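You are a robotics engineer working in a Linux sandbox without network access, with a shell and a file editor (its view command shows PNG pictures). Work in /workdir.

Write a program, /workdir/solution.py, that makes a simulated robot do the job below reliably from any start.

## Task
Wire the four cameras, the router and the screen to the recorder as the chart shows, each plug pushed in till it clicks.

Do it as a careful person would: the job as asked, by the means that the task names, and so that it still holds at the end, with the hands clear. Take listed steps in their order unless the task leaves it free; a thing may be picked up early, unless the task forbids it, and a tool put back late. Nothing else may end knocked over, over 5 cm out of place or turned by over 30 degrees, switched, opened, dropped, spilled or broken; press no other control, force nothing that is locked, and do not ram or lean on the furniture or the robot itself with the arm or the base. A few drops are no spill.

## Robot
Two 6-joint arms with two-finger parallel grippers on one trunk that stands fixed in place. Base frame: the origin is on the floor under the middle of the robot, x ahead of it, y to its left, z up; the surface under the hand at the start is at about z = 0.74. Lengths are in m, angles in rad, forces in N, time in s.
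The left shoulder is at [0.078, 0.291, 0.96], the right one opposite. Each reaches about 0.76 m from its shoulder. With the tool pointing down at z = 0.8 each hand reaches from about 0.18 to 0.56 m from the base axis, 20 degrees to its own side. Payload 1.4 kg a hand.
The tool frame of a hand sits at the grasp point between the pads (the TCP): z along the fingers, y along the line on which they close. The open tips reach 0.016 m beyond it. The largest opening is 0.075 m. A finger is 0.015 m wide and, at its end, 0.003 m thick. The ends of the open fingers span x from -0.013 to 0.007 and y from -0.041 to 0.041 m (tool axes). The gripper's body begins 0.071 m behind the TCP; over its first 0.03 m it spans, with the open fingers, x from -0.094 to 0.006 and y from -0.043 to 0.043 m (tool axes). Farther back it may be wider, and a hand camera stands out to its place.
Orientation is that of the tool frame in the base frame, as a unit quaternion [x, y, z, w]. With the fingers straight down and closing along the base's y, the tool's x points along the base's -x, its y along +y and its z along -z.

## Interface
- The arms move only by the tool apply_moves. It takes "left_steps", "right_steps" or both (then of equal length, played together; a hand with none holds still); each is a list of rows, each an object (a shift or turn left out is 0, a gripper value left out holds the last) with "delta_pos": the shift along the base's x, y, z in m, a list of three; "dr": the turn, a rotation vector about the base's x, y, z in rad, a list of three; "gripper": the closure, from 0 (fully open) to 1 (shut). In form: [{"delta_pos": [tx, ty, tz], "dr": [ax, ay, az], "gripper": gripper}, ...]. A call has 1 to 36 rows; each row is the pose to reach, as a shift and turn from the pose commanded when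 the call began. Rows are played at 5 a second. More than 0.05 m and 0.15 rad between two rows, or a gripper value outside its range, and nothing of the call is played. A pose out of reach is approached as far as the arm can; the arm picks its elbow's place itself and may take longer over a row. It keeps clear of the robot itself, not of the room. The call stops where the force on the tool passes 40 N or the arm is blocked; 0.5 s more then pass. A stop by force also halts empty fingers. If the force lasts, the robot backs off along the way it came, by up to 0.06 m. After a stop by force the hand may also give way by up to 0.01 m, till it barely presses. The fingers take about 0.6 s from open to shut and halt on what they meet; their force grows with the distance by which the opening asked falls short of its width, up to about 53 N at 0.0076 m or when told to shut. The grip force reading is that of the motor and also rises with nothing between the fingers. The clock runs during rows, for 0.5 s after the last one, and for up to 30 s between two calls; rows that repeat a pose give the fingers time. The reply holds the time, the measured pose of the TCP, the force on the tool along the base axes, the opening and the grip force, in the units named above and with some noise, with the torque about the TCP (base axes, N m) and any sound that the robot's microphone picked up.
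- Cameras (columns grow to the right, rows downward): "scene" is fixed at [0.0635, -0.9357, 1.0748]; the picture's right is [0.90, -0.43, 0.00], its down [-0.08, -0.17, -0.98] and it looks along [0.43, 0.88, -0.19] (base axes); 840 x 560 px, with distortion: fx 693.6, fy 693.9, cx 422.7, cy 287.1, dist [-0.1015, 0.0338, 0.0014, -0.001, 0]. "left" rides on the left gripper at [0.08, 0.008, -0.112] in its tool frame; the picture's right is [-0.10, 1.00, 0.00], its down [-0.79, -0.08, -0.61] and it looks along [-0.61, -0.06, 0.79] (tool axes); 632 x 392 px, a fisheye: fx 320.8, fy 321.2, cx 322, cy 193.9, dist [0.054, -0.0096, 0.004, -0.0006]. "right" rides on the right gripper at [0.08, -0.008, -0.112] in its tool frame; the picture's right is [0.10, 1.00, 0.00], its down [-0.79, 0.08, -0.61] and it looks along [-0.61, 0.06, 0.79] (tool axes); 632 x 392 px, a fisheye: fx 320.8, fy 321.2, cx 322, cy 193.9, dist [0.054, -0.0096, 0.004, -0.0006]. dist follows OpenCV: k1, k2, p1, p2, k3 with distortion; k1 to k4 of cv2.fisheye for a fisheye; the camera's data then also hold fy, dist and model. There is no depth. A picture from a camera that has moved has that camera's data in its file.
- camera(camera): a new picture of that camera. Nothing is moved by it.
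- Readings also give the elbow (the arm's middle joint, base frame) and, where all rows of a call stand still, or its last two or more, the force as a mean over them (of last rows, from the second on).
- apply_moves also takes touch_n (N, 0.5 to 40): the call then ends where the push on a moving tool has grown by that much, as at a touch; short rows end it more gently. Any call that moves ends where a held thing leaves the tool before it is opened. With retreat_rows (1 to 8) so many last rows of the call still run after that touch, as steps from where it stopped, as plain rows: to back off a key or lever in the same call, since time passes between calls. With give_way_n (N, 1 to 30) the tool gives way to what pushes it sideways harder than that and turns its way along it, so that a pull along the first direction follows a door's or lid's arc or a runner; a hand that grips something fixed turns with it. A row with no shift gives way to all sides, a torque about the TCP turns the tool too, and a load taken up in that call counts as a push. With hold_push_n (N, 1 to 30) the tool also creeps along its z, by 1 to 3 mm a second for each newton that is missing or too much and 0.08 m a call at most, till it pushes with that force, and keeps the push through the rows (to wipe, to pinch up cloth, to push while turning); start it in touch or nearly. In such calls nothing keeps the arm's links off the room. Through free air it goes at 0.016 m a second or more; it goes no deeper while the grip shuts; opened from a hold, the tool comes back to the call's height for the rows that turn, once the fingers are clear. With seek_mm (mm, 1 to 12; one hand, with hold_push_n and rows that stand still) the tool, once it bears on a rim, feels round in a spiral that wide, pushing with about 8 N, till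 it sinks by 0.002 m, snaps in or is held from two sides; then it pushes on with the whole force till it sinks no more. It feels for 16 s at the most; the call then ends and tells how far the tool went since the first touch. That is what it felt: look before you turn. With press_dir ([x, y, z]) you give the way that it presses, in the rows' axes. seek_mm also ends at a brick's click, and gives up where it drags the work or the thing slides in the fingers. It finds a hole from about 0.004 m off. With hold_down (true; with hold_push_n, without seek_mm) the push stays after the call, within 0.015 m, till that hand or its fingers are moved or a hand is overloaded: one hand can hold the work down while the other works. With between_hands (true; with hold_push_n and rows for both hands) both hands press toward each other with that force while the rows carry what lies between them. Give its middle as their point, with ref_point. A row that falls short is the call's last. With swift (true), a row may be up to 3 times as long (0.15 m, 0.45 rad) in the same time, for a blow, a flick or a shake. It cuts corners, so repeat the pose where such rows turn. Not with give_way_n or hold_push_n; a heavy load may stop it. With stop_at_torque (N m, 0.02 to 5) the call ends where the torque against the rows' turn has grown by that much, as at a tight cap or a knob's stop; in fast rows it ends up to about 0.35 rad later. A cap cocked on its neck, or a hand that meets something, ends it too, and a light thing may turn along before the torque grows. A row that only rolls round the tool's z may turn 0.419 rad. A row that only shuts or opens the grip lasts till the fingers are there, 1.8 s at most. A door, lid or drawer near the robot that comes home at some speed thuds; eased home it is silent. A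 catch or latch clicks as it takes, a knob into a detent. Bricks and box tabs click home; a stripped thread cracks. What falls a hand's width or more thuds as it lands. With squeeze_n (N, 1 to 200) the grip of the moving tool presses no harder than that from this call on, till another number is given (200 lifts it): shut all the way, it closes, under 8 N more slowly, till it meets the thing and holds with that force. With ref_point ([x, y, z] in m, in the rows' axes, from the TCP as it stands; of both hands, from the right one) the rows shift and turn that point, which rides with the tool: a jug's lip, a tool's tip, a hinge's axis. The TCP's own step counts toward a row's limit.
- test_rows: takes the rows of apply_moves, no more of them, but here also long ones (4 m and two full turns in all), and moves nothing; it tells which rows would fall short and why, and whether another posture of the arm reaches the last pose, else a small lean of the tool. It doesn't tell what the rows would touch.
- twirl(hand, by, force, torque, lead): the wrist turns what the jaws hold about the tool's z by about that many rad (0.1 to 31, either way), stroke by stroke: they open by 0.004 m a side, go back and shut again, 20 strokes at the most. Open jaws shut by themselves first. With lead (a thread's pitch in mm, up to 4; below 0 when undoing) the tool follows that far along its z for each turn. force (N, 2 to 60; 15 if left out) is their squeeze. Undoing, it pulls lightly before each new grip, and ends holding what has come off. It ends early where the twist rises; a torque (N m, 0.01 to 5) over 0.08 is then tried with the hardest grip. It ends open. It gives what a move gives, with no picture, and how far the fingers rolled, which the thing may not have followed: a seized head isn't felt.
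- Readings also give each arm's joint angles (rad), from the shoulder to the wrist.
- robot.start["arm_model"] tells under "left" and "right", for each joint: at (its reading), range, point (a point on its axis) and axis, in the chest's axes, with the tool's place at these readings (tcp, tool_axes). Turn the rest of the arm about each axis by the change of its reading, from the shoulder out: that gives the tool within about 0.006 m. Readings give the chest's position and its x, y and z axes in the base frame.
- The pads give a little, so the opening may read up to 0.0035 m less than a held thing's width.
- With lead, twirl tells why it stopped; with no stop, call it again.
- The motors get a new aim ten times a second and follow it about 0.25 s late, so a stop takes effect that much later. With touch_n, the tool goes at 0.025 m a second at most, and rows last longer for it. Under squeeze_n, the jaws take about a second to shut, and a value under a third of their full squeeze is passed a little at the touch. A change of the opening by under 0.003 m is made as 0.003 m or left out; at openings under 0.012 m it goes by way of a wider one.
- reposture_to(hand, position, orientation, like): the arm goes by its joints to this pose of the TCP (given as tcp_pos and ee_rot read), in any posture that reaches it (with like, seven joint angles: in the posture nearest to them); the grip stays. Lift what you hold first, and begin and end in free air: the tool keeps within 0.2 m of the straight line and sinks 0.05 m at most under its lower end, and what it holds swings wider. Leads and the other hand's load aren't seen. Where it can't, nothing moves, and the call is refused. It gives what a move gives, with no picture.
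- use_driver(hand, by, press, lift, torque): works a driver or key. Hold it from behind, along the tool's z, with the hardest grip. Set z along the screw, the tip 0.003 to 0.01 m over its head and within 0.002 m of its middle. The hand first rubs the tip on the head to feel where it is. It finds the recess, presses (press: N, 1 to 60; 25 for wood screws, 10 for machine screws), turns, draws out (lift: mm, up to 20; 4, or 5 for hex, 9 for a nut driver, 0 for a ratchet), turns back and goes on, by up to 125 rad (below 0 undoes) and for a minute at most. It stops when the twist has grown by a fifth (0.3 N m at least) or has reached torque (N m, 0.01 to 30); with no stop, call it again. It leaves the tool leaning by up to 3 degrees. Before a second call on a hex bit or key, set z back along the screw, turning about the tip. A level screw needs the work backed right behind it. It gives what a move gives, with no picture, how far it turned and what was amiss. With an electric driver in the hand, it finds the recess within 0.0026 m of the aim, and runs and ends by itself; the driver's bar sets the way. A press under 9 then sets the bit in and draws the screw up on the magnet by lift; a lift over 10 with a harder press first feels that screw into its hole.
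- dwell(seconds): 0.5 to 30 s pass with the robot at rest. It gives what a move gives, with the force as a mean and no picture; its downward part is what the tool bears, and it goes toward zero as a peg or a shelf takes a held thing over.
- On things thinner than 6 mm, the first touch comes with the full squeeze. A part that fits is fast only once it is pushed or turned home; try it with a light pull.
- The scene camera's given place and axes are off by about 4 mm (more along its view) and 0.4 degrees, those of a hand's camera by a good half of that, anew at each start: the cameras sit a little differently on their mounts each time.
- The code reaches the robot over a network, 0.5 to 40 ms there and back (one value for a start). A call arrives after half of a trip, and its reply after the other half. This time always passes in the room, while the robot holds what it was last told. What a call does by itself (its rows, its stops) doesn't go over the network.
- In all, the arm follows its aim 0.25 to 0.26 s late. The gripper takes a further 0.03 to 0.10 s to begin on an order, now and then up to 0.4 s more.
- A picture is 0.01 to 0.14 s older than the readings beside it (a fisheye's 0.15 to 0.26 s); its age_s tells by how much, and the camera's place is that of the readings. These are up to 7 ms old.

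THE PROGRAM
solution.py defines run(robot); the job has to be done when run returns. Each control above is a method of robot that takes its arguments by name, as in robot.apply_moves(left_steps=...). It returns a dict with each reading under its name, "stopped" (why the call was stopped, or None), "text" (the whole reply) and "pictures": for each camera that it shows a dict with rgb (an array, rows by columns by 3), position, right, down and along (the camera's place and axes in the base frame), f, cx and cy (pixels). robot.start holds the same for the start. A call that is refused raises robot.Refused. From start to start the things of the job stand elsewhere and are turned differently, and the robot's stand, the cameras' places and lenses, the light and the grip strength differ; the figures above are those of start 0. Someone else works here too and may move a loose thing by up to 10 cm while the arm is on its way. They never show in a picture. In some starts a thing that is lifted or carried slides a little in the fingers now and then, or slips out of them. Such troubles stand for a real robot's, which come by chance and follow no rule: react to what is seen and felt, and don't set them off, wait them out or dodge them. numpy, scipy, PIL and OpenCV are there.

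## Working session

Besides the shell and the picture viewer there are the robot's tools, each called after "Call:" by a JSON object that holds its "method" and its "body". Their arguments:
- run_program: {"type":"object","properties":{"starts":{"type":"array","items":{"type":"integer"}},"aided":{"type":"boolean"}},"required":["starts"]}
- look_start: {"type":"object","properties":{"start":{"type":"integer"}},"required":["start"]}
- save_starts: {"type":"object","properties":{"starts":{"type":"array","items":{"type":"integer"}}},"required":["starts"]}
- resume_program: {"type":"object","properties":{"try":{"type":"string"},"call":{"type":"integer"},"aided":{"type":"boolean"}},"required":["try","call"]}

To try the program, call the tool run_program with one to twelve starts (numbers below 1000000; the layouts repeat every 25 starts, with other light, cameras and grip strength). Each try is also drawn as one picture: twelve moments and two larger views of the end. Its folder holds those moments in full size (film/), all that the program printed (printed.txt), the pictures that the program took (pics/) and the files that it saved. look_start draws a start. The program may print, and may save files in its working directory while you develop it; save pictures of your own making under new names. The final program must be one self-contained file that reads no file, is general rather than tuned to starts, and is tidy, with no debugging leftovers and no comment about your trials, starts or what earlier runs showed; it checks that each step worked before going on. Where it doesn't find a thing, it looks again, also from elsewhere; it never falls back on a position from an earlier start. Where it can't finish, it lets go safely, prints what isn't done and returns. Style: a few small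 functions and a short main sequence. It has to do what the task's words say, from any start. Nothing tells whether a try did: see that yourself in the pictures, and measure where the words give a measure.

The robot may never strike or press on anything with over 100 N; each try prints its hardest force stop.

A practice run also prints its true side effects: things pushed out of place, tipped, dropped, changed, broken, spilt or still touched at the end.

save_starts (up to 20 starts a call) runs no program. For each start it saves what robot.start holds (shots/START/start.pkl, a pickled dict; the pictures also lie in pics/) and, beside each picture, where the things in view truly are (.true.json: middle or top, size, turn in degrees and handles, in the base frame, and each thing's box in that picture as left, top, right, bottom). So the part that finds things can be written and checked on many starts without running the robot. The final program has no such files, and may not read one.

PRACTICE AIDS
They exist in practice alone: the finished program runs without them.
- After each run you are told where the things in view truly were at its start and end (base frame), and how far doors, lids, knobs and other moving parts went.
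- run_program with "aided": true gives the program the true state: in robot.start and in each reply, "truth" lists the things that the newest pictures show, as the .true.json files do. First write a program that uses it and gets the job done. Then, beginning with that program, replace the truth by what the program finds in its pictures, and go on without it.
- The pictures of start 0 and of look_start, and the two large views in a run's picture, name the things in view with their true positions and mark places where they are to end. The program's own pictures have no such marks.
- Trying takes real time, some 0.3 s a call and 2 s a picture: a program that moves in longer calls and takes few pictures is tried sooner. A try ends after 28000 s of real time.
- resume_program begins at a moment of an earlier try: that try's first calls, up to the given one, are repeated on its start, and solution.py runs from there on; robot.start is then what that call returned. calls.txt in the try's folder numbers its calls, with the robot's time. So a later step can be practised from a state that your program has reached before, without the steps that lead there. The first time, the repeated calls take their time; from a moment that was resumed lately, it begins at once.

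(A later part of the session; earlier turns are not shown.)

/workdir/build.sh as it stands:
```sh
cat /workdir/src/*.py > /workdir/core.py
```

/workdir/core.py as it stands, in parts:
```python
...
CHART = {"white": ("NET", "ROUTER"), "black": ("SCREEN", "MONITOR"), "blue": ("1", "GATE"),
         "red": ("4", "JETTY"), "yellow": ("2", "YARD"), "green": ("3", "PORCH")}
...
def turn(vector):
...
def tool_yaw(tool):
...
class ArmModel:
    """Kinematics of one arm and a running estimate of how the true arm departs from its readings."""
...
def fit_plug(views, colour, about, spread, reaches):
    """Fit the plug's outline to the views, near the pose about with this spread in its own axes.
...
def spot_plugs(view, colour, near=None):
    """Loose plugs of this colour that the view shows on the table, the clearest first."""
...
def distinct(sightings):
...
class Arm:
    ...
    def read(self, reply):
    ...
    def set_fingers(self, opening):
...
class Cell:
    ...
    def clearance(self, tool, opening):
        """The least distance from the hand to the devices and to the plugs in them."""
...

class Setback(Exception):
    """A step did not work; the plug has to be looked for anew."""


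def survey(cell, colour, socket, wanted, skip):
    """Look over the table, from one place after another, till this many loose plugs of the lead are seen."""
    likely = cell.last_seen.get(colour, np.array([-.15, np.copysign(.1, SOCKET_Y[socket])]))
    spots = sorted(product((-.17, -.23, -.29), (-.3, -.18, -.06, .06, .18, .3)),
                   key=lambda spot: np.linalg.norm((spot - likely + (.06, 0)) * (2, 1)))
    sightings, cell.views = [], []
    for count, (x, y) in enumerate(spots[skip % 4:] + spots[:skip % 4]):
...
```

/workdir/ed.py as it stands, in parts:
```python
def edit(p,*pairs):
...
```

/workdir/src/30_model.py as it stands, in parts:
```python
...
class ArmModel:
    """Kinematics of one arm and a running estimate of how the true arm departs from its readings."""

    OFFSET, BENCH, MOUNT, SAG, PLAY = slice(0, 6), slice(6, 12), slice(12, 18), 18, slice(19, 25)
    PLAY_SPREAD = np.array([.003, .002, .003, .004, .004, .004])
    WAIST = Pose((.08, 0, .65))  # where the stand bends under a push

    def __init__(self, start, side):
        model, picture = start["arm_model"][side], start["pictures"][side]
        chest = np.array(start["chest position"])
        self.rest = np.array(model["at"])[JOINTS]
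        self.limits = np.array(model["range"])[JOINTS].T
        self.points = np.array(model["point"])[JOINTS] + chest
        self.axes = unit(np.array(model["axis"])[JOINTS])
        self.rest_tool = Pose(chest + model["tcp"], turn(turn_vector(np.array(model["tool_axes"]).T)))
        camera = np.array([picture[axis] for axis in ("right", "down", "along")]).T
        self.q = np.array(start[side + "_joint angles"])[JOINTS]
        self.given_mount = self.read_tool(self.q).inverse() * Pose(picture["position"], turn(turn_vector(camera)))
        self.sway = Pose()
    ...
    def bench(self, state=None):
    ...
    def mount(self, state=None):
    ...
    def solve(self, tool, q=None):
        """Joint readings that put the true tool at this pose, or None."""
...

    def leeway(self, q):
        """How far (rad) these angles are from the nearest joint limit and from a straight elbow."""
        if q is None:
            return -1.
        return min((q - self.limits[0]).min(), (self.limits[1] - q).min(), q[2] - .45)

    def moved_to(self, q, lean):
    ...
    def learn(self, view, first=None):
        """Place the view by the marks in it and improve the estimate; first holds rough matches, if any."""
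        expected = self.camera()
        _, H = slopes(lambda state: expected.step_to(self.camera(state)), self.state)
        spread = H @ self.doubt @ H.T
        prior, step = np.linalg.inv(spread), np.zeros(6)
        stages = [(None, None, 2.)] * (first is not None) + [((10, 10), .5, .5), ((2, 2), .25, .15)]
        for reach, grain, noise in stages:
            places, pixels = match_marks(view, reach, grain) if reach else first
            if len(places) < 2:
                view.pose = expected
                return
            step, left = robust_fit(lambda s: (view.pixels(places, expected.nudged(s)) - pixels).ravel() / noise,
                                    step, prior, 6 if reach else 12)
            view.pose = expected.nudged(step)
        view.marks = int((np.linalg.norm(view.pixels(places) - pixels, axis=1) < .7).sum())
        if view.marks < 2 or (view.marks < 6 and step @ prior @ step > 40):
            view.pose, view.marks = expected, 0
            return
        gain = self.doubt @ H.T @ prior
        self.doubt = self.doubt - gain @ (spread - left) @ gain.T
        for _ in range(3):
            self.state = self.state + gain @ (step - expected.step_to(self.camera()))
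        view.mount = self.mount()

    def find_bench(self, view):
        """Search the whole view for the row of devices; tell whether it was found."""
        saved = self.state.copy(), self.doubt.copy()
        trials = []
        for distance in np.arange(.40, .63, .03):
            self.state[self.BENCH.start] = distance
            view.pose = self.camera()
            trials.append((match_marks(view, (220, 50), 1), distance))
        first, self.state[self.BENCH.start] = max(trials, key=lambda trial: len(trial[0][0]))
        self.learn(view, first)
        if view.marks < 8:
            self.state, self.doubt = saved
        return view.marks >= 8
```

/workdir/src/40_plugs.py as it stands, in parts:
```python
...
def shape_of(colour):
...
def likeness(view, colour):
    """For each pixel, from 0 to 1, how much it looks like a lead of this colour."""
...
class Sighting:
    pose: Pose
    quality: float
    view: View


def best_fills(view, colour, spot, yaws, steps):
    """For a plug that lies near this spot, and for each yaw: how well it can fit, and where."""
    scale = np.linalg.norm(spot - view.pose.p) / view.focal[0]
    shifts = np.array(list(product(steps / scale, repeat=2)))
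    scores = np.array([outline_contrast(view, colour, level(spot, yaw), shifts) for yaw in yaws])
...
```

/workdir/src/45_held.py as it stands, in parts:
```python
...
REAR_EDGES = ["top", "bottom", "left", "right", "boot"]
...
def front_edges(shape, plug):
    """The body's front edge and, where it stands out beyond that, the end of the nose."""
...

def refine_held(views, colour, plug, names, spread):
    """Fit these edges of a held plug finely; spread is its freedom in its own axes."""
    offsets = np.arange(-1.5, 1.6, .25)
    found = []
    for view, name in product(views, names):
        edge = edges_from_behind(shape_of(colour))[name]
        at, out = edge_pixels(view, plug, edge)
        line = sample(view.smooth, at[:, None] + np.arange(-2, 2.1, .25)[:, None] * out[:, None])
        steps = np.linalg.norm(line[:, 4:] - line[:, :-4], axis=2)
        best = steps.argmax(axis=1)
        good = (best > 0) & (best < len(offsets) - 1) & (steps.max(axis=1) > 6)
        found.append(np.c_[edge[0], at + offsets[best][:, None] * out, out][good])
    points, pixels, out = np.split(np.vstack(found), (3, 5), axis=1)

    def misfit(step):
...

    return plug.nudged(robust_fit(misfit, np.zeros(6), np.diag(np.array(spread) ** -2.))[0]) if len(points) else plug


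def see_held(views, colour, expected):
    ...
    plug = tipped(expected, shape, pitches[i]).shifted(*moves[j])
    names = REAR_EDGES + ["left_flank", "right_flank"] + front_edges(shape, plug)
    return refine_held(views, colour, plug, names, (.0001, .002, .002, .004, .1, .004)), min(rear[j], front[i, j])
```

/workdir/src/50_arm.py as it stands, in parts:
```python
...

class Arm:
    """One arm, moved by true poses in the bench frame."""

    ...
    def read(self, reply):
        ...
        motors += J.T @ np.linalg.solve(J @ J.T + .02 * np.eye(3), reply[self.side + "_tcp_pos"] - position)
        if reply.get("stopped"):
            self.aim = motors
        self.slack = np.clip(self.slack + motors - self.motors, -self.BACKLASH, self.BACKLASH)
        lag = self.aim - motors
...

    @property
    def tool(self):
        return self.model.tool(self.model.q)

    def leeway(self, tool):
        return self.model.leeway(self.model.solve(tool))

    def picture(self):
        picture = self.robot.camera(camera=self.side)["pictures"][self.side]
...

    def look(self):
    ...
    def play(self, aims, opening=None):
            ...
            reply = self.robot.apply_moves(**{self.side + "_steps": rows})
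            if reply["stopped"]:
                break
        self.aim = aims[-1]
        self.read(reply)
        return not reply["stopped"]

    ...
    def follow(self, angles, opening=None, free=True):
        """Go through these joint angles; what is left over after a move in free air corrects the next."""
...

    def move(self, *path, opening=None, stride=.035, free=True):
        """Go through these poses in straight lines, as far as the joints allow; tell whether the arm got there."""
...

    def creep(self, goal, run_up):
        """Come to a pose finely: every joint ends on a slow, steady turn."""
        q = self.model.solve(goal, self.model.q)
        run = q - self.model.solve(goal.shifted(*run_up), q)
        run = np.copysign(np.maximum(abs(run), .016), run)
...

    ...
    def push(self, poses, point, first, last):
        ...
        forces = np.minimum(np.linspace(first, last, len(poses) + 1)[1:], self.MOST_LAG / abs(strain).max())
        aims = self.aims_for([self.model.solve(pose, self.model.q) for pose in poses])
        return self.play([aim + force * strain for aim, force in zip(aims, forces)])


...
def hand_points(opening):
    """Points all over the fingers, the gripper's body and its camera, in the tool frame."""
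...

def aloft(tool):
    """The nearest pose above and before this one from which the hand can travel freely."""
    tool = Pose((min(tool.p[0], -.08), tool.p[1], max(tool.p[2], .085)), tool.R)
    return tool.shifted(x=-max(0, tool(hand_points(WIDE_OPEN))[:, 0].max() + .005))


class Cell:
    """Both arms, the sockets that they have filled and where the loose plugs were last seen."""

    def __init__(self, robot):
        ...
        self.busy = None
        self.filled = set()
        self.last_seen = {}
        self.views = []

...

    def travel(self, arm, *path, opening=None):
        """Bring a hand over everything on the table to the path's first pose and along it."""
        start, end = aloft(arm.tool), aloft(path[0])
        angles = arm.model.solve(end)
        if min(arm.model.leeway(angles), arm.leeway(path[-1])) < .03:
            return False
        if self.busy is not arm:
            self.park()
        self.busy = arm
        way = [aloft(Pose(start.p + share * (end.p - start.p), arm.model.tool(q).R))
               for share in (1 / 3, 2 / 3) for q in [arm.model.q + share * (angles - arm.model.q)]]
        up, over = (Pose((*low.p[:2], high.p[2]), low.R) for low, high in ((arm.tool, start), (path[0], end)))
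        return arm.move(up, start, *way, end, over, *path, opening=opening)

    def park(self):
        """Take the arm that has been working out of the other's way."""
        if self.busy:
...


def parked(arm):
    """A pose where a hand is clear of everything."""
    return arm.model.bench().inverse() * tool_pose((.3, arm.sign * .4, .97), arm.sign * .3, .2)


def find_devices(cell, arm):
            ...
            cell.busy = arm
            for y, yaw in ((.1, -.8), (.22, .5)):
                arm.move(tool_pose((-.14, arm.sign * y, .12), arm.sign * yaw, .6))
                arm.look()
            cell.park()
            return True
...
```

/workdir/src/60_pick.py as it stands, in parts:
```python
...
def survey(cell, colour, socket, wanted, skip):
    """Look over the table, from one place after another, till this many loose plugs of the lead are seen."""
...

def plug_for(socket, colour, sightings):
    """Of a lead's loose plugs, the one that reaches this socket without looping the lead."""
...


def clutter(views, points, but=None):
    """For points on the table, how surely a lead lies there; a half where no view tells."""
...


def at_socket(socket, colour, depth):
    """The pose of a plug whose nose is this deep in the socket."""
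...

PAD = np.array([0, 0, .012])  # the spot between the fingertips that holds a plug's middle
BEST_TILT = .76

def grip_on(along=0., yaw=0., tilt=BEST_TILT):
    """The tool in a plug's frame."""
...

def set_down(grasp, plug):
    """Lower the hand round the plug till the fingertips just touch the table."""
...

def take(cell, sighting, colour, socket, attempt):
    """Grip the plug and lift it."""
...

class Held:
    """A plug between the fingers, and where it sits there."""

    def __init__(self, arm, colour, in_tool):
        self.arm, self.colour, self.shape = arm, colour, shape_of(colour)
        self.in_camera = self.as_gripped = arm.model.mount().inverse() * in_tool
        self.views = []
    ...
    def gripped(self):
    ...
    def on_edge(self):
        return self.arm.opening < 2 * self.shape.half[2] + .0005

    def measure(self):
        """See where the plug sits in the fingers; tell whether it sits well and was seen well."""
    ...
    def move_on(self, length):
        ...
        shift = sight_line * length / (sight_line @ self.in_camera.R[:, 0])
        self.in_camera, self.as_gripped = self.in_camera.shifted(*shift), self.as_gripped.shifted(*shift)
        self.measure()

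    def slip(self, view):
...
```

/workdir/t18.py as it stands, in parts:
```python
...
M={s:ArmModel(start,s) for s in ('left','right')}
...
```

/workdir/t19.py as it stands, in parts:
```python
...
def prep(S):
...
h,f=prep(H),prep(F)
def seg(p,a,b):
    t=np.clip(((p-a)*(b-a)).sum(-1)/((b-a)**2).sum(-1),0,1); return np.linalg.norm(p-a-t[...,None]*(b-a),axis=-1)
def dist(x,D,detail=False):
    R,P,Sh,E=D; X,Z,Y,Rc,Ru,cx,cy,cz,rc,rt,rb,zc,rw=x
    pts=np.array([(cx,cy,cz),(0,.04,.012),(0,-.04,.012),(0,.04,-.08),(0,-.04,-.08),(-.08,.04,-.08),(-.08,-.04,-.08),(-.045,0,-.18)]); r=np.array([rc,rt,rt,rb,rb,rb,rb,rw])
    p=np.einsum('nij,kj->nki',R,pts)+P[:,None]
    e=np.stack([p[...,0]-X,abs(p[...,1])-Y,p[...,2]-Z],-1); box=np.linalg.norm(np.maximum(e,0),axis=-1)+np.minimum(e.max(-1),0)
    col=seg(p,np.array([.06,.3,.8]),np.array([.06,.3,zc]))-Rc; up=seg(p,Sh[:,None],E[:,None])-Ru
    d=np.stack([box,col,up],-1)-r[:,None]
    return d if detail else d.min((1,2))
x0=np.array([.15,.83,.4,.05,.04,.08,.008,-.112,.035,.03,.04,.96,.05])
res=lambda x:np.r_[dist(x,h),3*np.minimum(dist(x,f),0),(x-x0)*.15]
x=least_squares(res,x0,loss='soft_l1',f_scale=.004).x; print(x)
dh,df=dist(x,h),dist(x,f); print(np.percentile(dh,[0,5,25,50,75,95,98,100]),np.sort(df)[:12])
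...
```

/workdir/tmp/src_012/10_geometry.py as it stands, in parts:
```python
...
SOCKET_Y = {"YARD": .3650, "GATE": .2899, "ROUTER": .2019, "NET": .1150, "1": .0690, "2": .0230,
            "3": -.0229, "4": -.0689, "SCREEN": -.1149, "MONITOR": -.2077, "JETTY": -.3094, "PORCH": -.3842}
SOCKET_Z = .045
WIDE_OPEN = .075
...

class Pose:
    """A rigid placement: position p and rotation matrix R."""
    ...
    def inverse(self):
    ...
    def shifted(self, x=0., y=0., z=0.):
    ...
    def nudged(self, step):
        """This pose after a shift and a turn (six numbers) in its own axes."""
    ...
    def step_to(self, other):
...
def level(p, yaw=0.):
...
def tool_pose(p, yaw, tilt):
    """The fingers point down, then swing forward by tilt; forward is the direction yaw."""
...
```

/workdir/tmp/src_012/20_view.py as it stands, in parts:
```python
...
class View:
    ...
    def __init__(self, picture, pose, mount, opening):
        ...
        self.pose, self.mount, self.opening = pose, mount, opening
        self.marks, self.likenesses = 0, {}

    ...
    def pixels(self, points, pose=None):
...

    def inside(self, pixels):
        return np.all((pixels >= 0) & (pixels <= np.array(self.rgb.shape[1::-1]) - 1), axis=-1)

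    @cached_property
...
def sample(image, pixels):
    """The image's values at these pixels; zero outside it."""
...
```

View /workdir/tmp/a.png

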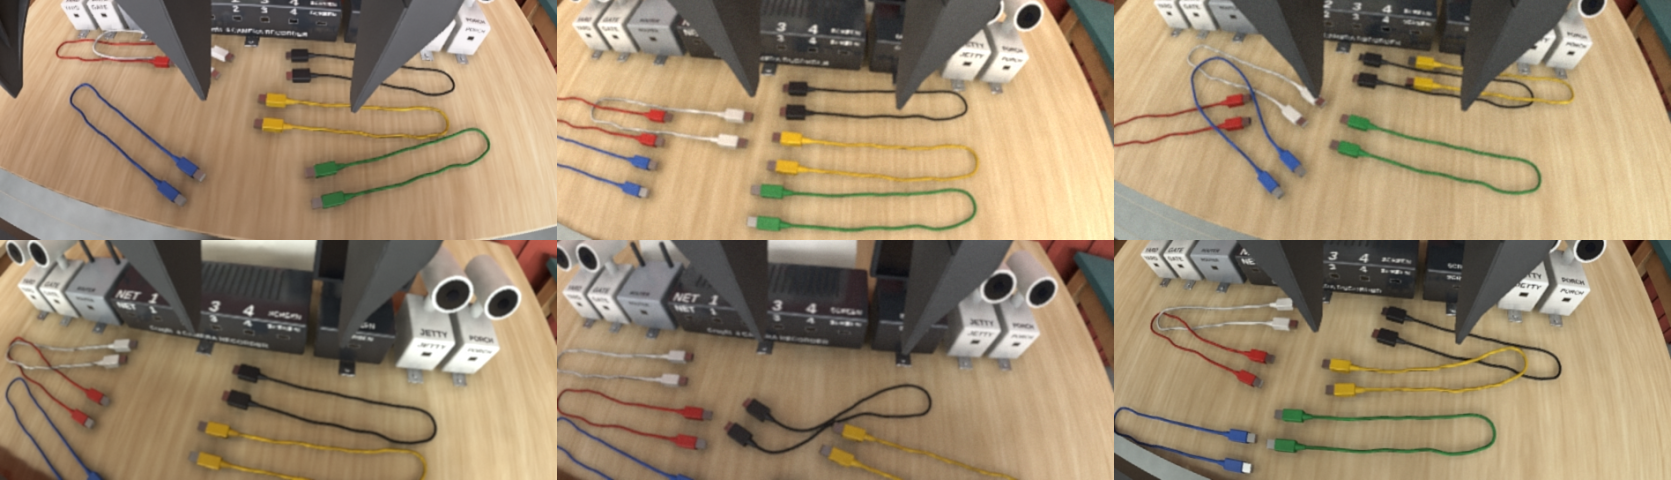

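```bash
cd /workdir && python3 - <<'E'
import re
s=open('t19.py').read()
a=s.index('def dist'); b=s.index('res=')
s=s[:a]+'''def dist(x,D,detail=False):
    R,P,Sh,E=D; X,Z,Ru,cx,cz,rc,tx,ty,tz,rt,bx,by,bz,rb=x
    pts=np.array([(cx,0,cz),(tx,ty,tz),(tx,-ty,tz),(bx,by,bz),(bx,-by,bz)]); r=np.array([rc,rt,rt,rb,rb])
    p=np.einsum('nij,kj->nki',R,pts)+P[:,None]
    e=np.stack([p[...,0]-X,p[...,2]-Z],-1); box=np.linalg.norm(np.maximum(e,0),axis=-1)
    up=seg(p,Sh[:,None],E[:,None])-Ru
    d=np.stack([box,box+1,up],-1)-r[:,None]
    return d if detail else d.min((1,2))
x0=np.array([.15,.83,.04,.08,-.112,.03,0,.03,0,.03,-.04,.02,-.08,.06])
H=[k for k,p in zip(H,h[1]) if p[1]<.39]; F=[k for k,p in zip(F,f[1]) if p[1]<.39]; h,f=prep(H),prep(F)
'''+s[b:].replace('[:14]','[:6]')
open('t19b.py','w').write(s)
E
python3 t19b.py
```

```text
[ 0.151  0.854  0.037  0.086 -0.124  0.023 -0.002  0.035 -0.001  0.023 -0.013  0.04  -0.056  0.037]
[-0.013 -0.004 -0.001  0.     0.002  0.006  0.01   0.031] [-0.004 -0.002 -0.002 -0.002 -0.002 -0.001 -0.001 -0.001 -0.    -0.    -0.     0.   ]
[((0, 0), 53), ((0, 2), 24), ((1, 0), 24), ((2, 0), 69), ((3, 0), 37), ((3, 2), 9), ((4, 0), 79), ((4, 2), 5)]
left [ 1.307  1.079  0.985  1.014  2.01  -0.781] [ 0.28  -0.137  0.808] 0.031 (4, 0)
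left [ 1.217  0.657  1.822  0.498  1.932 -0.871] [ 0.279 -0.032  0.793] 0.031 (4, 0)
left [ 1.234  0.623  1.7    0.664  1.904 -0.704] [ 0.267 -0.046  0.826] 0.021 (4, 0)
left [ 0.504  0.252  2.634  0.212  1.301 -1.346] [0.24  0.197 0.748] 0.015 (4, 0)
right [ 1.205  0.961  1.208  1.096  1.696 -0.557] [ 0.246 -0.064  0.793] 0.012 (4, 0)
left [-0.342  0.136  2.73   0.246  1.632  1.445] [0.242 0.33  0.759] 0.012 (3, 0)
```

```bash
cd /workdir && cat > seg.sh <<'E'
#!/bin/sh
# seg.sh run first last [exclude]: raw log lines between call numbers
awk -v a=$2 -v b=$3 '/^\[/{n=substr($0,2,4)+0} n>=a && n<=b' runs/$1/out.txt | grep -v -E "trace error${4:+|$4}" | sed 's/  */ /g' | cut -c1-150
E
chmod +x seg.sh; ./seg.sh 014_start2 0 146 'push|slip|refined'; echo; ./seg.sh 014_start2 214 240
```

```text
[ 9 21.9] devices left True [ 0.2 5.2 5.5 44.5 -7.5 1. 436.7 -43.5 742.2]
[ 16 36.6] devices right True [ -0.2 1.7 8.1 20.5 34.5 23.3 446.1 -44.6 739.3]
[ 16 36.6] ===== 0 ('white', 'ROUTER') {} resume at 16
[ 18 40.4] spot white marks 17 ['[-48.1 133. 6.5] -87 q0.80', '[-87.3 128.3 6.5] -84 q0.77']
[ 18 40.4] grasp left grip [-8.3 0. 8.7] tilt 0.76 rev False lean 0 open 0.024 leeway 0.85 room 0.008
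[ 20 45.8] grasp left grip [-8.3 0. 8.7] tilt 0.76 rev False lean 0 open 0.034 leeway 0.88 room 0.011
[ 24 53.3] shut 0.0149 54.7 pad [ 0.2 -0. 0.5] tilt 0.76 tipz -0.1
[ 29 60.0] measure 0.43 [-0. -0.1 -0.7] [ 0.4 0.8 -0.5] pad [-0.3 0.4 1.8] tilt 0.77
[ 33 68.0] measure 0.43 [-0. -0.1 -0.7] [ 0.4 0.8 -0.5] pad [-0.8 0.4 1.9] tilt 0.77
[ 33 68.0] felt 0.5
[ 40 79.7] enter True (0, 0.001) [ 3.7 0.4 -0.1] [-6.8, 0.9, 4.4]
 [#48 t=86.1] {'heard': 'snap'}
[ 49 87.6] press True [14.4 -1.3 -0.8]
[ 52 90.8] PLUGGED ROUTER
[ 52 90.8] ===== 1 ('white', 'NET') {} resume at 51
[ 54 94.0] spot white marks 13 ['[-86.8 125.2 6.1] -74 q0.86']
[ 54 94.0] grasp left grip [-8.3 0. 8.7] tilt 0.76 rev False lean 0 open 0.034 leeway 0.63 room 0.017
[ 56 98.7] grasp left grip [-8.3 0. 8.7] tilt 0.76 rev False lean 0 open 0.034 leeway 0.64 room 0.017
[ 61 107.2] shut 0.0151 54.9 pad [ 0.1 -0. 1.3] tilt 0.76 tipz 1.2
[ 66 113.8] measure 0.45 [ 0.2 -0.6 0.2] [ 0.2 0.7 -0.8] pad [-0.1 0.6 1.1] tilt 0.77
[ 70 121.4] measure 0.45 [ 0.2 -0.6 0.2] [ 0.2 0.8 -0.8] pad [-0.9 0.7 1.3] tilt 0.77
[ 70 121.4] felt 0.9
[ 73 127.6] enter False (0, 0.001) [ 0.3 0.3 -1.9] [-8.4, 2.8, 3.4]
[ 75 130.4] drawn True [-14.8 1.7 -0.2]
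[ 79 135.5] measure 0.58 [ 0.2 -0.6 0.3] [ 0.2 0.6 -0.8] pad [-1. 0.6 1.3] tilt 0.77
[ 83 141.9] measure 0.58 [ 0.2 -0.6 0.3] [ 0.2 0.6 -0.8] pad [-0.9 0.6 1.3] tilt 0.77
[ 83 141.9] felt -0.0
[ 88 150.8] enter True (0, 0.0025) [3.8 0.2 0.7] [-6.1, 1.4, 1.7]
 [#96 t=157.2] {'heard': 'snap'}
[ 97 158.7] press True [14.6 -1.5 -1.3]
[ 100 162.0] PLUGGED NET
[ 100 162.0] ===== 2 ('black', 'MONITOR') {} resume at 99
[ 103 170.1] spot black marks 18 ['[-145.6 6.1 6.1] 64 q0.90', '[-109.5 -11.3 6.2] 64 q0.83']
[ 103 170.1] grasp right grip [-8.3 0. 8.7] tilt 0.76 rev False lean 0 open 0.038 leeway 0.56 room 0.066
[ 105 175.0] grasp right grip [-8.3 0. 8.7] tilt 0.76 rev False lean 0 open 0.038 leeway 0.56 room 0.067
[ 109 182.2] off [ -2. -34. 14. 19. -8. -0.] [-8.3, -7.7, 15.6] tcp [-115.6 -18.7 18.3]
[ 110 183.5] shut 0.0208 54.5 pad [-1.5 -0. 5.1] tilt 0.76 tipz 2.3
[ 115 190.0] measure 0.59 [1. 1.2 3.2] [ 0.5 0.7 -0.2] pad [-2.5 -1.1 2. ] tilt 0.77
[ 119 197.2] measure 0.52 [1.1 1.4 2.9] [0.1 2.4 0.3] pad [ 2.6 -1.1 1. ] tilt 0.80
[ 119 197.2] felt -5.2
[ 124 206.1] enter True (0, 0.001) [ 2.3 -0.9 1.4] [-14.1, 0.9, 10.3]
[ 126 207.9] press False [4.9 1.5 3. ]
[ 128 211.0] drawn True [-14.8 -1.9 1.6]
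[ 132 216.7] measure 0.58 [0.4 1.5 0.9] [-0.1 1.8 0.5] pad [ 3.4 -1.3 2.6] tilt 0.79
[ 136 223.2] measure 0.57 [0.3 1.6 0.5] [-0.1 -0.7 0.3] pad [ 3. -1.4 3. ] tilt 0.75
[ 136 223.2] felt 0.7
[ 143 234.9] enter False (0, 0.0025) [-0.4 -1.7 -6.4] [-7.9, 0.1, 2.4]
[ 145 237.7] drawn True [-13.4 1.4 0.3]

[ 214 339.1] shut 0.0151 54.9 pad [ 0.7 -0. 4.6] tilt 0.76 tipz 1.3
[ 219 345.8] measure 0.67 [0.9 1.4 2.6] [-0.1 0.7 0.6] pad [-0.2 -1.3 2. ] tilt 0.77
[ 223 353.3] measure 0.67 [1. 1.3 3.8] [-0. -4.6 0.5] pad [ 2.2 -1.2 -0.1] tilt 0.68
[ 223 353.3] felt -2.4
[ 225 356.2] slip [-0. 0. -0.] marks 10 nose [-5.7 23.6 46.5]
[ 227 358.9] slip [-0. 0. -0.] marks 10 nose [-5. 23.8 46.4]
[ 229 361.7] slip [-0.1 0. -0.3] marks 10 nose [-1.3 23.8 46.5]
[ 231 364.4] slip [-0.1 0. -0.3] marks 9 nose [-5.7 22.9 45. ]
[ 232 367.6] enter False (0, 0.001) [4.1 1.5 4.9] [-6.9, -2.6, 4.0]
[ 233 369.3] push 0 nose [ 3.6 26. 49.1] ang [ 1.5 -2.4 -1.1] [10.0, 4.2, -6.2]
[ 234 371.0] push -4 nose [-37.1 20. 33.8] ang [-1.7 4.6 2. ] [0.0, 1.1, -2.3]
[ 235 372.2] push 0 nose [-38.1 19.5 33.3] ang [-0.2 0.2 0. ] [2.4, 0.4, -1.2]
[ 235 372.2] drawn True [-38.1 -3.5 -11.7]
[ 239 376.8] measure 0.58 [ 0.4 1. -0.4] [ 0. 12.2 -0.2] pad [ 1.6 -0.9 4.9] tilt 0.97
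[ 239 376.8] FAILED 2
```

```bash
cd /workdir && cp -r src src_014 && cat ed.py && python3 - <<'E'
from ed import *
edit('src/30_model.py',
('''    WAIST = Pose((.08, 0, .65))  # where the stand bends under a push
''','''    WAIST = Pose((.08, 0, .65))  # where the stand bends under a push
    STAND_EDGE = .151, .854      # x and z of the stand's upper front edge
    # Balls round the hand (middle in the tool frame, radius) that the robot keeps off itself.
    BALLS = np.array([(.086, 0, -.124, .026), (0, .035, 0, .026), (0, -.035, 0, .026),
                      (-.013, .04, -.056, .04), (-.013, -.04, -.056, .04), (-.07, 0, -.08, .055)])
'''),
('''    def leeway(self, q):
        """How far (rad) these angles are from the nearest joint limit and from a straight elbow."""
        if q is None:
            return -1.
        return min((q - self.limits[0]).min(), (self.limits[1] - q).min(), q[2] - .45)
''','''    def body_gap(self, q):
        """How far the hand is from the stand and from its own upper arm."""
        links = self.links(q)
        balls = (links[-1] * self.rest_tool)(self.BALLS[:, :3])
        upper_arm = links[1](np.linspace(*self.points[1:3], 14))
        to_arm = np.linalg.norm(balls[:, None] - upper_arm, axis=2).min(axis=1) - .037
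        to_stand = np.linalg.norm(np.maximum(balls[:, ::2] - self.STAND_EDGE, 0), axis=1)
        return (np.minimum(to_arm, to_stand) - self.BALLS[:, 3]).min()

    def leeway(self, q):
        """How far (rad) these angles are from a joint limit, a straight elbow and the robot's body."""
        if q is None:
            return -1.
        return min((q - self.limits[0]).min(), (self.limits[1] - q).min(), q[2] - .45, 10 * self.body_gap(q))
'''),
('''        view.marks = int((np.linalg.norm(view.pixels(places) - pixels, axis=1) < .7).sum())
        if view.marks < 2 or (view.marks < 6 and step @ prior @ step > 40):
            view.pose, view.marks = expected, 0
            return
''','''        marks = places[np.linalg.norm(view.pixels(places) - pixels, axis=1) < .7]
        if len(marks) < 2 or (len(marks) < 6 and step @ prior @ step > 40):
            view.pose = expected
            return
'''),
('        view.mount = self.mount()\n','        view.mount, view.marks = self.mount(), marks\n'),
('if view.marks < 8:','if len(view.marks) < 8:'),('return view.marks >= 8','return len(view.marks) >= 8'))
edit('src/20_view.py',('self.marks, self.likenesses = 0, {}','self.marks, self.likenesses = [], {}'),
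('''    @property
    def tool(self):
        return self.pose * self.mount.inverse()

''',''),
('''    def inside(self, pixels):
        return np.all((pixels >= 0) & (pixels <= np.array(self.rgb.shape[1::-1]) - 1), axis=-1)
''','''    def shows_empty(self, socket):
        return any(np.allclose(mark, (0, SOCKET_Y[socket], SOCKET_Z)) for mark in self.marks)
'''))
edit('src/45_held.py',
('''def refine_held(views, colour, plug, names, spread):
    """Fit these edges of a held plug finely; spread is its freedom in its own axes."""
''','''def refine_held(views, colour, plug):
    """Fit the edges of a held plug finely; between the pads it can only shift and pitch."""
    names = REAR_EDGES + ["left_flank", "right_flank"] + front_edges(shape_of(colour), plug)
    prior = np.diag(np.array((.0001, .002, .002, .004, .1, .004)) ** -2.)
'''),
('np.diag(np.array(spread) ** -2.))[0]) if len','prior)[0]) if len'),
('''    names = REAR_EDGES + ["left_flank", "right_flank"] + front_edges(shape, plug)
    return refine_held(views, colour, plug, names, (.0001, .002, .002, .004, .1, .004)), min''','''    return refine_held(views, colour, plug), min'''))
f='src/50_arm.py'
edit(f,
('''        if reply.get("stopped"):
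            self.aim = motors
''','''        if fell_short(reply):
            self.aim = motors
'''),
('''class Arm:
''','''class Setback(Exception):
    """A step did not work; the plug has to be looked for anew."""


def fell_short(reply):
    return bool(reply.get("stopped")) or "out of reach" in reply.get("text", "")


class Arm:
'''),
('''            if reply["stopped"]:
                break''','''            if fell_short(reply):
                break'''),
('return not reply["stopped"]','return not fell_short(reply)'),
('''    def picture(self):''','''    def angles(self, tool):
        """The joint angles for a pose near the present one."""
        q = self.model.solve(tool, self.model.q)
        if q is None:
            raise Setback("the arm does not reach")
        return q

    def aloft(self, tool):
        """The nearest pose above and before this one from which the hand can travel freely."""
        tool = Pose((min(tool.p[0], -.08), tool.p[1], max(tool.p[2], .085)), tool.R)
        tool = tool.shifted(x=-max(0, tool(hand_points(WIDE_OPEN))[:, 0].max() + .005))
        balls = self.model.BALLS
        before, above = ((self.model.bench() * tool)(balls[:, :3])[:, ::2] - self.model.STAND_EDGE).T
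        reach = (balls[:, 3] + .015) ** 2 - np.maximum(before, 0) ** 2
        return tool.shifted(z=np.max(np.sqrt(abs(reach)) - above, where=reach > 0, initial=0))

    def picture(self):'''),
('''        q = self.model.solve(goal, self.model.q)
        run = q - self.model.solve(goal.shifted(*run_up), q)''','''        q = self.angles(goal)
        run = q - self.angles(goal.shifted(*run_up))'''),
('[self.model.solve(pose, self.model.q) for pose in poses]','[self.angles(pose) for pose in poses]'),
('''def aloft(tool):
    """The nearest pose above and before this one from which the hand can travel freely."""
    tool = Pose((min(tool.p[0], -.08), tool.p[1], max(tool.p[2], .085)), tool.R)
    return tool.shifted(x=-max(0, tool(hand_points(WIDE_OPEN))[:, 0].max() + .005))


''',''),
('(.3, arm.sign * .4, .97)','(.3, arm.sign * .42, .97)'))
s=open(f).read()
a=s.index('    def move(self'); b=s.index('    def creep')
s=s[:a]+'''    def glide(self, angles, opening=None, free=True):
        """Go from the first of these joint angles through the others, easing into the last."""
        end, before = angles[-1], angles[-2:][0]
        return self.follow(angles[1:-1] + [end + share * (before - end) for share in (.4, .1, 0)], opening, free)

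    def trace(self, q, path, stride=.035):
        """Joint angles from q along straight lines through these poses, and whether they get to the last."""
        angles, last = [q], self.model.tool(q)
        for goal in path:
            step = last.step_to(goal)
            count = int(max(np.linalg.norm(step[:3]) / stride, np.linalg.norm(step[3:]) / .11) + .95)
            for share in np.linspace(0, 1, max(count, goal is path[-1]) + 1)[1:]:
                q = self.model.solve(last.nudged(step * share), angles[-1])
                if self.model.leeway(q) > .02:
                    angles.append(q)
            last = goal
        return angles, q is angles[-1]

    def move(self, *path, stride=.035, free=True):
        """Go through these poses in straight lines, as far as the arm can; tell whether it got there."""
        angles, reached = self.trace(self.model.q, path, stride)
        return self.glide(angles, free=free) and reached

    def route(self, path):
        """Joint angles that lead over everything on the table to the path's first pose and along it, or None."""
        model, start, end = self.model, self.aloft(self.tool), self.aloft(path[0])
        up, over = (Pose((*low.p[:2], high.p[2]), low.R) for low, high in ((self.tool, start), (path[0], end)))
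        there = model.solve(end)
        if model.leeway(there) < .03:
            return None
        (leaving, _), (arriving, reached) = self.trace(model.q, (up, start)), self.trace(there, (over, *path))
        count = int(max(abs(there - leaving[-1]).max() / .12, np.linalg.norm(end.p - start.p) / .035))
        crossing = [model.solve(self.aloft(model.tool(q)), q) for q in np.linspace(leaving[-1], there, count + 2)[1:-1]]
        angles = leaving + [q for q in crossing if model.leeway(q) > .02] + arriving
        return [a for a, b in zip(angles, angles[1:]) if abs(a - b).max() > .001] + angles[-1:] if reached else None

'''+s[b:]
a=s.index('    def travel(self'); b=s.index('    def park')
s=s[:a]+'''    def travel(self, arm, *path, opening=None):
        """Bring a hand to the path's first pose and along it; tell whether it got there."""
        angles = arm.route(path)
        if angles and self.busy is not arm:
            self.park()
            self.busy = arm
        return bool(angles) and arm.glide(angles, opening)

    def look_from(self, arm, pose, opening=WIDE_OPEN):
        """Add the view from this pose to the present views; tell whether the hand got there."""
        arrived = self.travel(arm, arm.aloft(pose), opening=opening)
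        if arrived:
            self.views.append(arm.look())
        return arrived

'''+s[b:]
s=s.replace('''        self.filled = set()
''','''        self.filled, self.begun = set(), set()
''').replace('the sockets that they have filled and where','the sockets that they have filled or begun to fill, and where')
s=s.replace('''            for y, yaw in ((.1, -.8), (.22, .5)):
                arm.move(tool_pose((-.14, arm.sign * y, .12), arm.sign * yaw, .6))
                arm.look()
''','''            for x, y, yaw, tilt in ((-.14, .1, -.8, .6), (-.2, .05, 0, .3), (-.14, .22, .5, .6)):
                cell.look_from(arm, tool_pose((x, arm.sign * y, .13), arm.sign * yaw, tilt))
''')
open(f,'w').write(s)
E
cat >> src/40_plugs.py <<'E'
def cord_places(sighting, colour):
    """Places along the first stretch of a lying plug's cord, in the plug's level frame."""
    view, plug = sighting.view, sighting.lying
    at, heading, places = -.026, 0., []
    for _ in range(8):
        bends = np.linspace(-.4, .4, 17)
        rays = at - np.outer(np.exp(1j * (heading + bends)), np.linspace(.003, .021, 7))
        like = sample(likeness(view, colour), view.pixels(plug(flat(rays, -.003)))).mean(axis=1)
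        if like.max() < .4:
            break
        heading += np.average(bends, weights=np.exp(15 * like - 3 * abs(bends)))
        at -= .012 * np.exp(1j * heading)
        places.append(level(flat(at, -.003), heading))
    return places


E
python3 - <<'E'
import sys; sys.path.insert(0,'/workdir')
from ed import *
edit('/workdir/src/40_plugs.py',('''    view: View

''','''    view: View

    @property
    def lying(self):
        return level(self.pose.p, self.pose.heading)

'''))
edit('/workdir/src/10_geometry.py',('''class Pose:''','''def flat(spots, z):
    """Points at this height, from x and y given as complex numbers."""
    return np.stack([spots.real, spots.imag, np.full(np.shape(spots), z)], axis=-1)


class Pose:'''))
E
```

```text
def edit(p,*pairs):
    s=open(p).read()
    for a,b in pairs:
        assert s.count(a)==1,(p,a,s.count(a)); s=s.replace(a,b)
    open(p,'w').write(s)
def between(p,a,b,new):
    s=open(p).read(); i=s.index(a); j=s.index(b,i) if b else len(s); open(p,'w').write(s[:i]+new+s[j:])
```

```bash
cd /workdir && python3 - <<'E'
from ed import *
f='src/60_pick.py'
between(f,'class Setback','def plug_for','''def survey(cell, colour, socket):
    """Look over the table, from one place after another, till the loose plugs of the lead are seen."""
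    wanted = len(set(CHART[colour]) - cell.filled)
    likely = cell.last_seen.get(colour, np.array([-.15, np.copysign(.1, SOCKET_Y[socket])]))
    spots = sorted(product((-.17, -.23, -.29), (-.3, -.18, -.06, .06, .18, .3)),
                   key=lambda spot: np.linalg.norm((spot - likely + (.06, 0)) * (2, 1)))
    sightings, cell.views, skip = [], [], cell.setbacks[socket] % 4
    for x, y in spots[skip:] + spots[:skip]:
        arm = cell.arms[bool(y + SOCKET_Y[socket] / 3 + .1 * (cell.busy.sign if cell.busy else 0) < 0)]
        if cell.look_from(arm, tool_pose((x, y, .14), 0, .3)):
            sightings = distinct(sightings + spot_plugs(cell.views[-1], colour))
        if sum(s.quality > .7 for s in sightings) >= wanted or (sightings and len(cell.views) > 3):
            break
    if not sightings:
        raise Setback("no loose plug is in sight")
    return sightings[:wanted]


''')
between(f,'def clutter','def at_socket','''def clutter(views, points):
    """For points on the table, how surely a lead lies there; a half where no view tells."""
    result = np.full(np.shape(points)[:-1], .5)
    for view in views:
        pixels = view.pixels(points)
        leads = np.max([sample(likeness(view, colour), pixels) for colour in CHART], axis=0)
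        result = np.where(sample(view.clear, pixels) > .5, leads, result)
    return result


''')
between(f,'def grip_on','def set_down','''def grip_on(yaw=0., tilt=BEST_TILT):
    """The tool in the frame of the place that it grips."""
    return tool_pose((0, 0, 0), yaw, tilt) * Pose(-PAD)


def can_plug_in(cell, arm, grip, colour, socket, margin):
    """Whether this arm, with its tool placed so on the plug, can bring the plug home."""
    along, _, above = grip(PAD)
    if not (abs(along) < .0075 and above < .0045 and grip.R[0, 2] > .3 and grip.R[1, 1] > 0):
        return False
    home, before = (at_socket(socket, colour, depth) * grip for depth in (shape_of(colour).nose, -.05))
    return cell.clearance(home, .026) > margin and min(arm.leeway(home), arm.leeway(arm.aloft(before))) > .1


def arm_for(cell, colour, socket):
    """The arm that reaches this socket; of two, the one that is at work."""
    return max(cell.arms, key=lambda arm: (can_plug_in(cell, arm, grip_on(), colour, socket, 0), arm is cell.busy))


@dataclass
class Grasp:
    arm: Arm
    grip: Pose
    opening: float
    lean: float = 0.      # roll and yaw of the hand against the lying plug, to keep off the devices;
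    twist: float = 0.     # the plug comes round to the fingers as they shut
    place: Pose = Pose()  # where they shut, in the plug's frame
    direct: bool = False  # whether the plug can go from this grasp into its socket

    def tool(self, plug, above=0.):
        """The tool at the lying plug, or this far back along its way in."""
        leaning = plug * self.place * level((0, 0, 0), self.twist) * Pose(R=turn([self.lean, 0, 0]))
        tool, up = leaning * self.grip, leaning.R[:, 2]
        sunk = max(0, -tool(hand_points(round(self.opening, 3)))[:, 2].min())
        return tool.shifted(*(above + sunk / up[2]) * up)


def finger_clutter(sighting, place, width, opening):
    """How much lies where the fingertips would come down and close."""
    across = np.arange(width / 2 + .004, opening / 2 + .006, .0015)
    spots = [(x, side * y, -.003 - place.p[2]) for x in np.linspace(-.008, .008, 9) for y in across for side in (-1, 1)]
    return clutter([sighting.view], (sighting.lying * place)(spots)).sum() / 100


def places_to_grip(sighting, colour, setbacks):
    """Cost, place and opening for grips on the plug's body, and on its cord to pull it into the open."""
    body, shunned = 2 * shape_of(colour).half[1], 10 * (setbacks % 3 == 2)
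    places = [((along / .008) ** 2 + 40 * (.018 - gap) + shunned, Pose((along, 0, 0)), body, body + gap)
              for along in (0, -.004, .004, -.009, .009) for gap in (.018, .012, .008)]
    places += [(2 + 15 * np.linalg.norm(place.p), place, .007, .022) for place in cord_places(sighting, colour)]
    return [(cost + 8 * finger_clutter(sighting, place, width, opening), place, opening)
            for cost, place, width, opening in places]


def grasps(cell, sighting, colour, socket):
    """Ways to take the plug, with their costs; after setbacks chance has a say, so that others get their turn."""
    setbacks = cell.setbacks[socket]
    chance, spread = np.random.default_rng(setbacks), min(.3 * setbacks, 1.5)
    stances = [(4 * abs(lean) + 2 * abs(twist) + chance.uniform(0, spread), lean, twist)
               for lean, twist in product((0, -.15, .15, -.35, .35), (0, -.15, .15, -.3, .3))]
    for cost, place, opening in places_to_grip(sighting, colour, setbacks):
        cost += chance.uniform(0, spread)
        for arm, yaw, tilt in product(cell.arms, (0, np.pi), (BEST_TILT, .62, .5, .4, .2, 0, -.3)):
            grip = grip_on(yaw, tilt)
            direct = can_plug_in(cell, arm, place * grip, colour, socket, .004)
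            effort = 2 * (BEST_TILT - tilt) if direct else 5 + 2 * abs(tilt - .25) + yaw / 4
            for awkward, lean, twist in stances[::1 if place.p[0] > -.02 else 5]:
                yield (cost + effort + awkward + .3 * (arm is not cell.busy),
                       Grasp(arm, grip, opening + .01 * abs(twist), lean, twist, place, direct))


def best_grasp(cell, sighting, colour, socket):
    """The plainest way to take the plug for which there is room and reach."""
    plug, best, least, hopeless = sighting.lying, None, np.inf, set()
    for cost, grasp in sorted(grasps(cell, sighting, colour, socket), key=lambda pair: pair[0]):
        arm, kind = grasp.arm, (grasp.arm, grasp.grip.R.tobytes(), grasp.lean, grasp.twist, round(grasp.place.p[0] / .02))
        if cost > least or kind in hopeless:
            continue
        room = min(cell.clearance(grasp.tool(plug, above), grasp.opening) for above in (0, .03, .06))
        leeway = min(arm.leeway(grasp.tool(plug)), arm.leeway(arm.aloft(grasp.tool(plug)))) if room > .003 else 1
        cost += 8 * max(0, .2 - leeway) + 100 * max(0, .007 - room)
        if room < -.008 or leeway < .06:
            hopeless.add(kind)
        elif room > .003 and cost < least:
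            best, least = grasp, cost
    if best is None:
        raise Setback("no hand can get at the plug")
    return best


def look_closely(cell, grasp, sighting, colour):
    """See the plug again from right above it."""
    plug = sighting.lying
    above = tool_pose((*plug.p[:2], .09), tool_yaw(grasp.tool(plug)), .25)
    if not any(cell.look_from(grasp.arm, pose, .06) for pose in (above, grasp.tool(plug))):
        raise Setback("the way to the plug is barred")
    again = [s for s in spot_plugs(cell.views[-1], colour, plug.p) if np.linalg.norm(s.pose.p - plug.p) < .018]
    return (again + [sighting])[0]


''')
between(f,'def take(','class Held','''def take(cell, sighting, colour, socket):
    """Grip the plug and lift it."""
    sighting = look_closely(cell, best_grasp(cell, sighting, colour, socket), sighting, colour)
    grasp = best_grasp(cell, sighting, colour, socket)
    arm, plug = grasp.arm, sighting.lying
    if not cell.travel(arm, grasp.tool(plug, .06), grasp.tool(plug, .025), opening=grasp.opening):
        raise Setback("the way to the plug is barred")
    view = arm.look()
    spine = view.pixels((plug * grasp.place)([(x, 0, 0) for x in np.linspace(-.012, .012, 9)]))
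    if grasp.place.p[0] > -.02 and sample(likeness(view, colour), spine).mean() < .2:
        raise Setback("the plug is not where it was seen")
    refined, found = fit_plug([sighting.view, view], colour, plug, (.004, .004, .002, .04, .04, .1), (5, 3, 2))
    plug = level(refined.p, refined.heading) if found > .45 else plug
    set_down(grasp, plug)
    between = Pose(arm.tool.inverse()(plug(grasp.place.p)) * (1, 0, 1), grasp.grip.R.T)
    arm.set_fingers(0)
    if not .001 < arm.opening < 2 * shape_of(colour).half[1] + .003:
        raise Setback("the fingers did not close on the plug alone")
    arm.move(grasp.tool(plug, .04), stride=.015)
    return Held(arm, colour, between * grasp.place.inverse(), plug, grasp.direct)


''')
edit(f,('''    def __init__(self, arm, colour, in_tool):
        self.arm, self.colour, self.shape = arm, colour, shape_of(colour)
''','''    def __init__(self, arm, colour, in_tool, taken_from, direct):
        self.arm, self.colour, self.shape = arm, colour, shape_of(colour)
        self.taken_from, self.direct = taken_from, direct
'''),
('return self.arm.opening < 2 * self.shape.half[2] + .0005','return self.gripped() and self.arm.opening < 2 * self.shape.half[2] + .0005'),
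('''        self.in_camera, self.as_gripped = self.in_camera.shifted(*shift), self.as_gripped.shifted(*shift)
        self.measure()
''','''        self.as_gripped = self.as_gripped.shifted(*shift)
        self.in_camera = refine_held(self.views, self.colour, self.in_camera.shifted(*shift))
'''))
E
sh build.sh; cat > t20.py <<'E'
from dev import *
out,start=pickle.load(open('runs/015_start9/body.pkl','rb'))
m=ArmModel(start,'right'); B=m.bench().inverse()
for tilt in (.76,.5):
  print('tilt',tilt,'least heading by y =',np.arange(-.2,.16,.05)*100)
  for x in (.26,.30,.34,.38,.42,.46):
    row=[]
    for y in np.arange(-.2,.16,.05):
        ok=[h for h in range(-120,30,5) if m.leeway(m.solve(B*level((x,y,.7465),np.radians(h))*grip_on(0,tilt)))>.08]
        row.append(f'{ok[0]}..{ok[-1]}' if ok else '-')
    print(x,' '.join(r.rjust(9) for r in row))
data=pickle.load(open('tmp/body.pkl','rb')); M={s:ArmModel(start,s) for s in ('left','right')}
from t18 import H,F
print(np.percentile([M[s].body_gap(q)*1000 for s,q in H],[0,5,50,90,95,99,100]))
E
python3 t20.py
```

```text
tilt 0.76 least heading by y = [-20. -15. -10.  -5.  -0.   5.  10.  15.]
0.26         -         -         -         -         -         -         -         -
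0.3  -65..-45  -55..-45  -50..-45  -45..-45         -         -         -         -
0.34   -70..25   -60..25   -55..25   -50..25   -45..25   -40..25   -40..25   -20..25
0.38   -75..25   -65..25   -60..25   -55..25   -50..25   -45..25   -35..25   -20..25
0.42   -75..25   -70..25   -65..25   -60..25   -55..25   -45..25   -30..25   -15..25
0.46   -80..25   -75..25   -65..25   -60..25   -55..25   -40..25   -25..25    -5..25
tilt 0.5 least heading by y = [-20. -15. -10.  -5.  -0.   5.  10.  15.]
0.26  -70..-60  -60..-60         -         -         -         -         -         -
0.3  -75..-35  -65..-35  -60..-35  -55..-35  -50..-35  -45..-35  -45..-35  -35..-35
0.34   -80..25   -70..25   -65..25   -60..25   -55..25   -50..25   -50..25   -25..25
0.38   -85..25   -75..25   -70..25   -65..25   -60..25   -55..25   -45..25   -15..25
0.42   -85..25   -80..25   -75..25   -70..25   -65..25   -60..25   -30..25     0..25
0.46   -90..25   -80..25   -75..25   -70..25   -65..25   -40..25   -15..25    25..25
[-55.   -8.8  -3.1   0.8   3.8  10.7  17.9]
```

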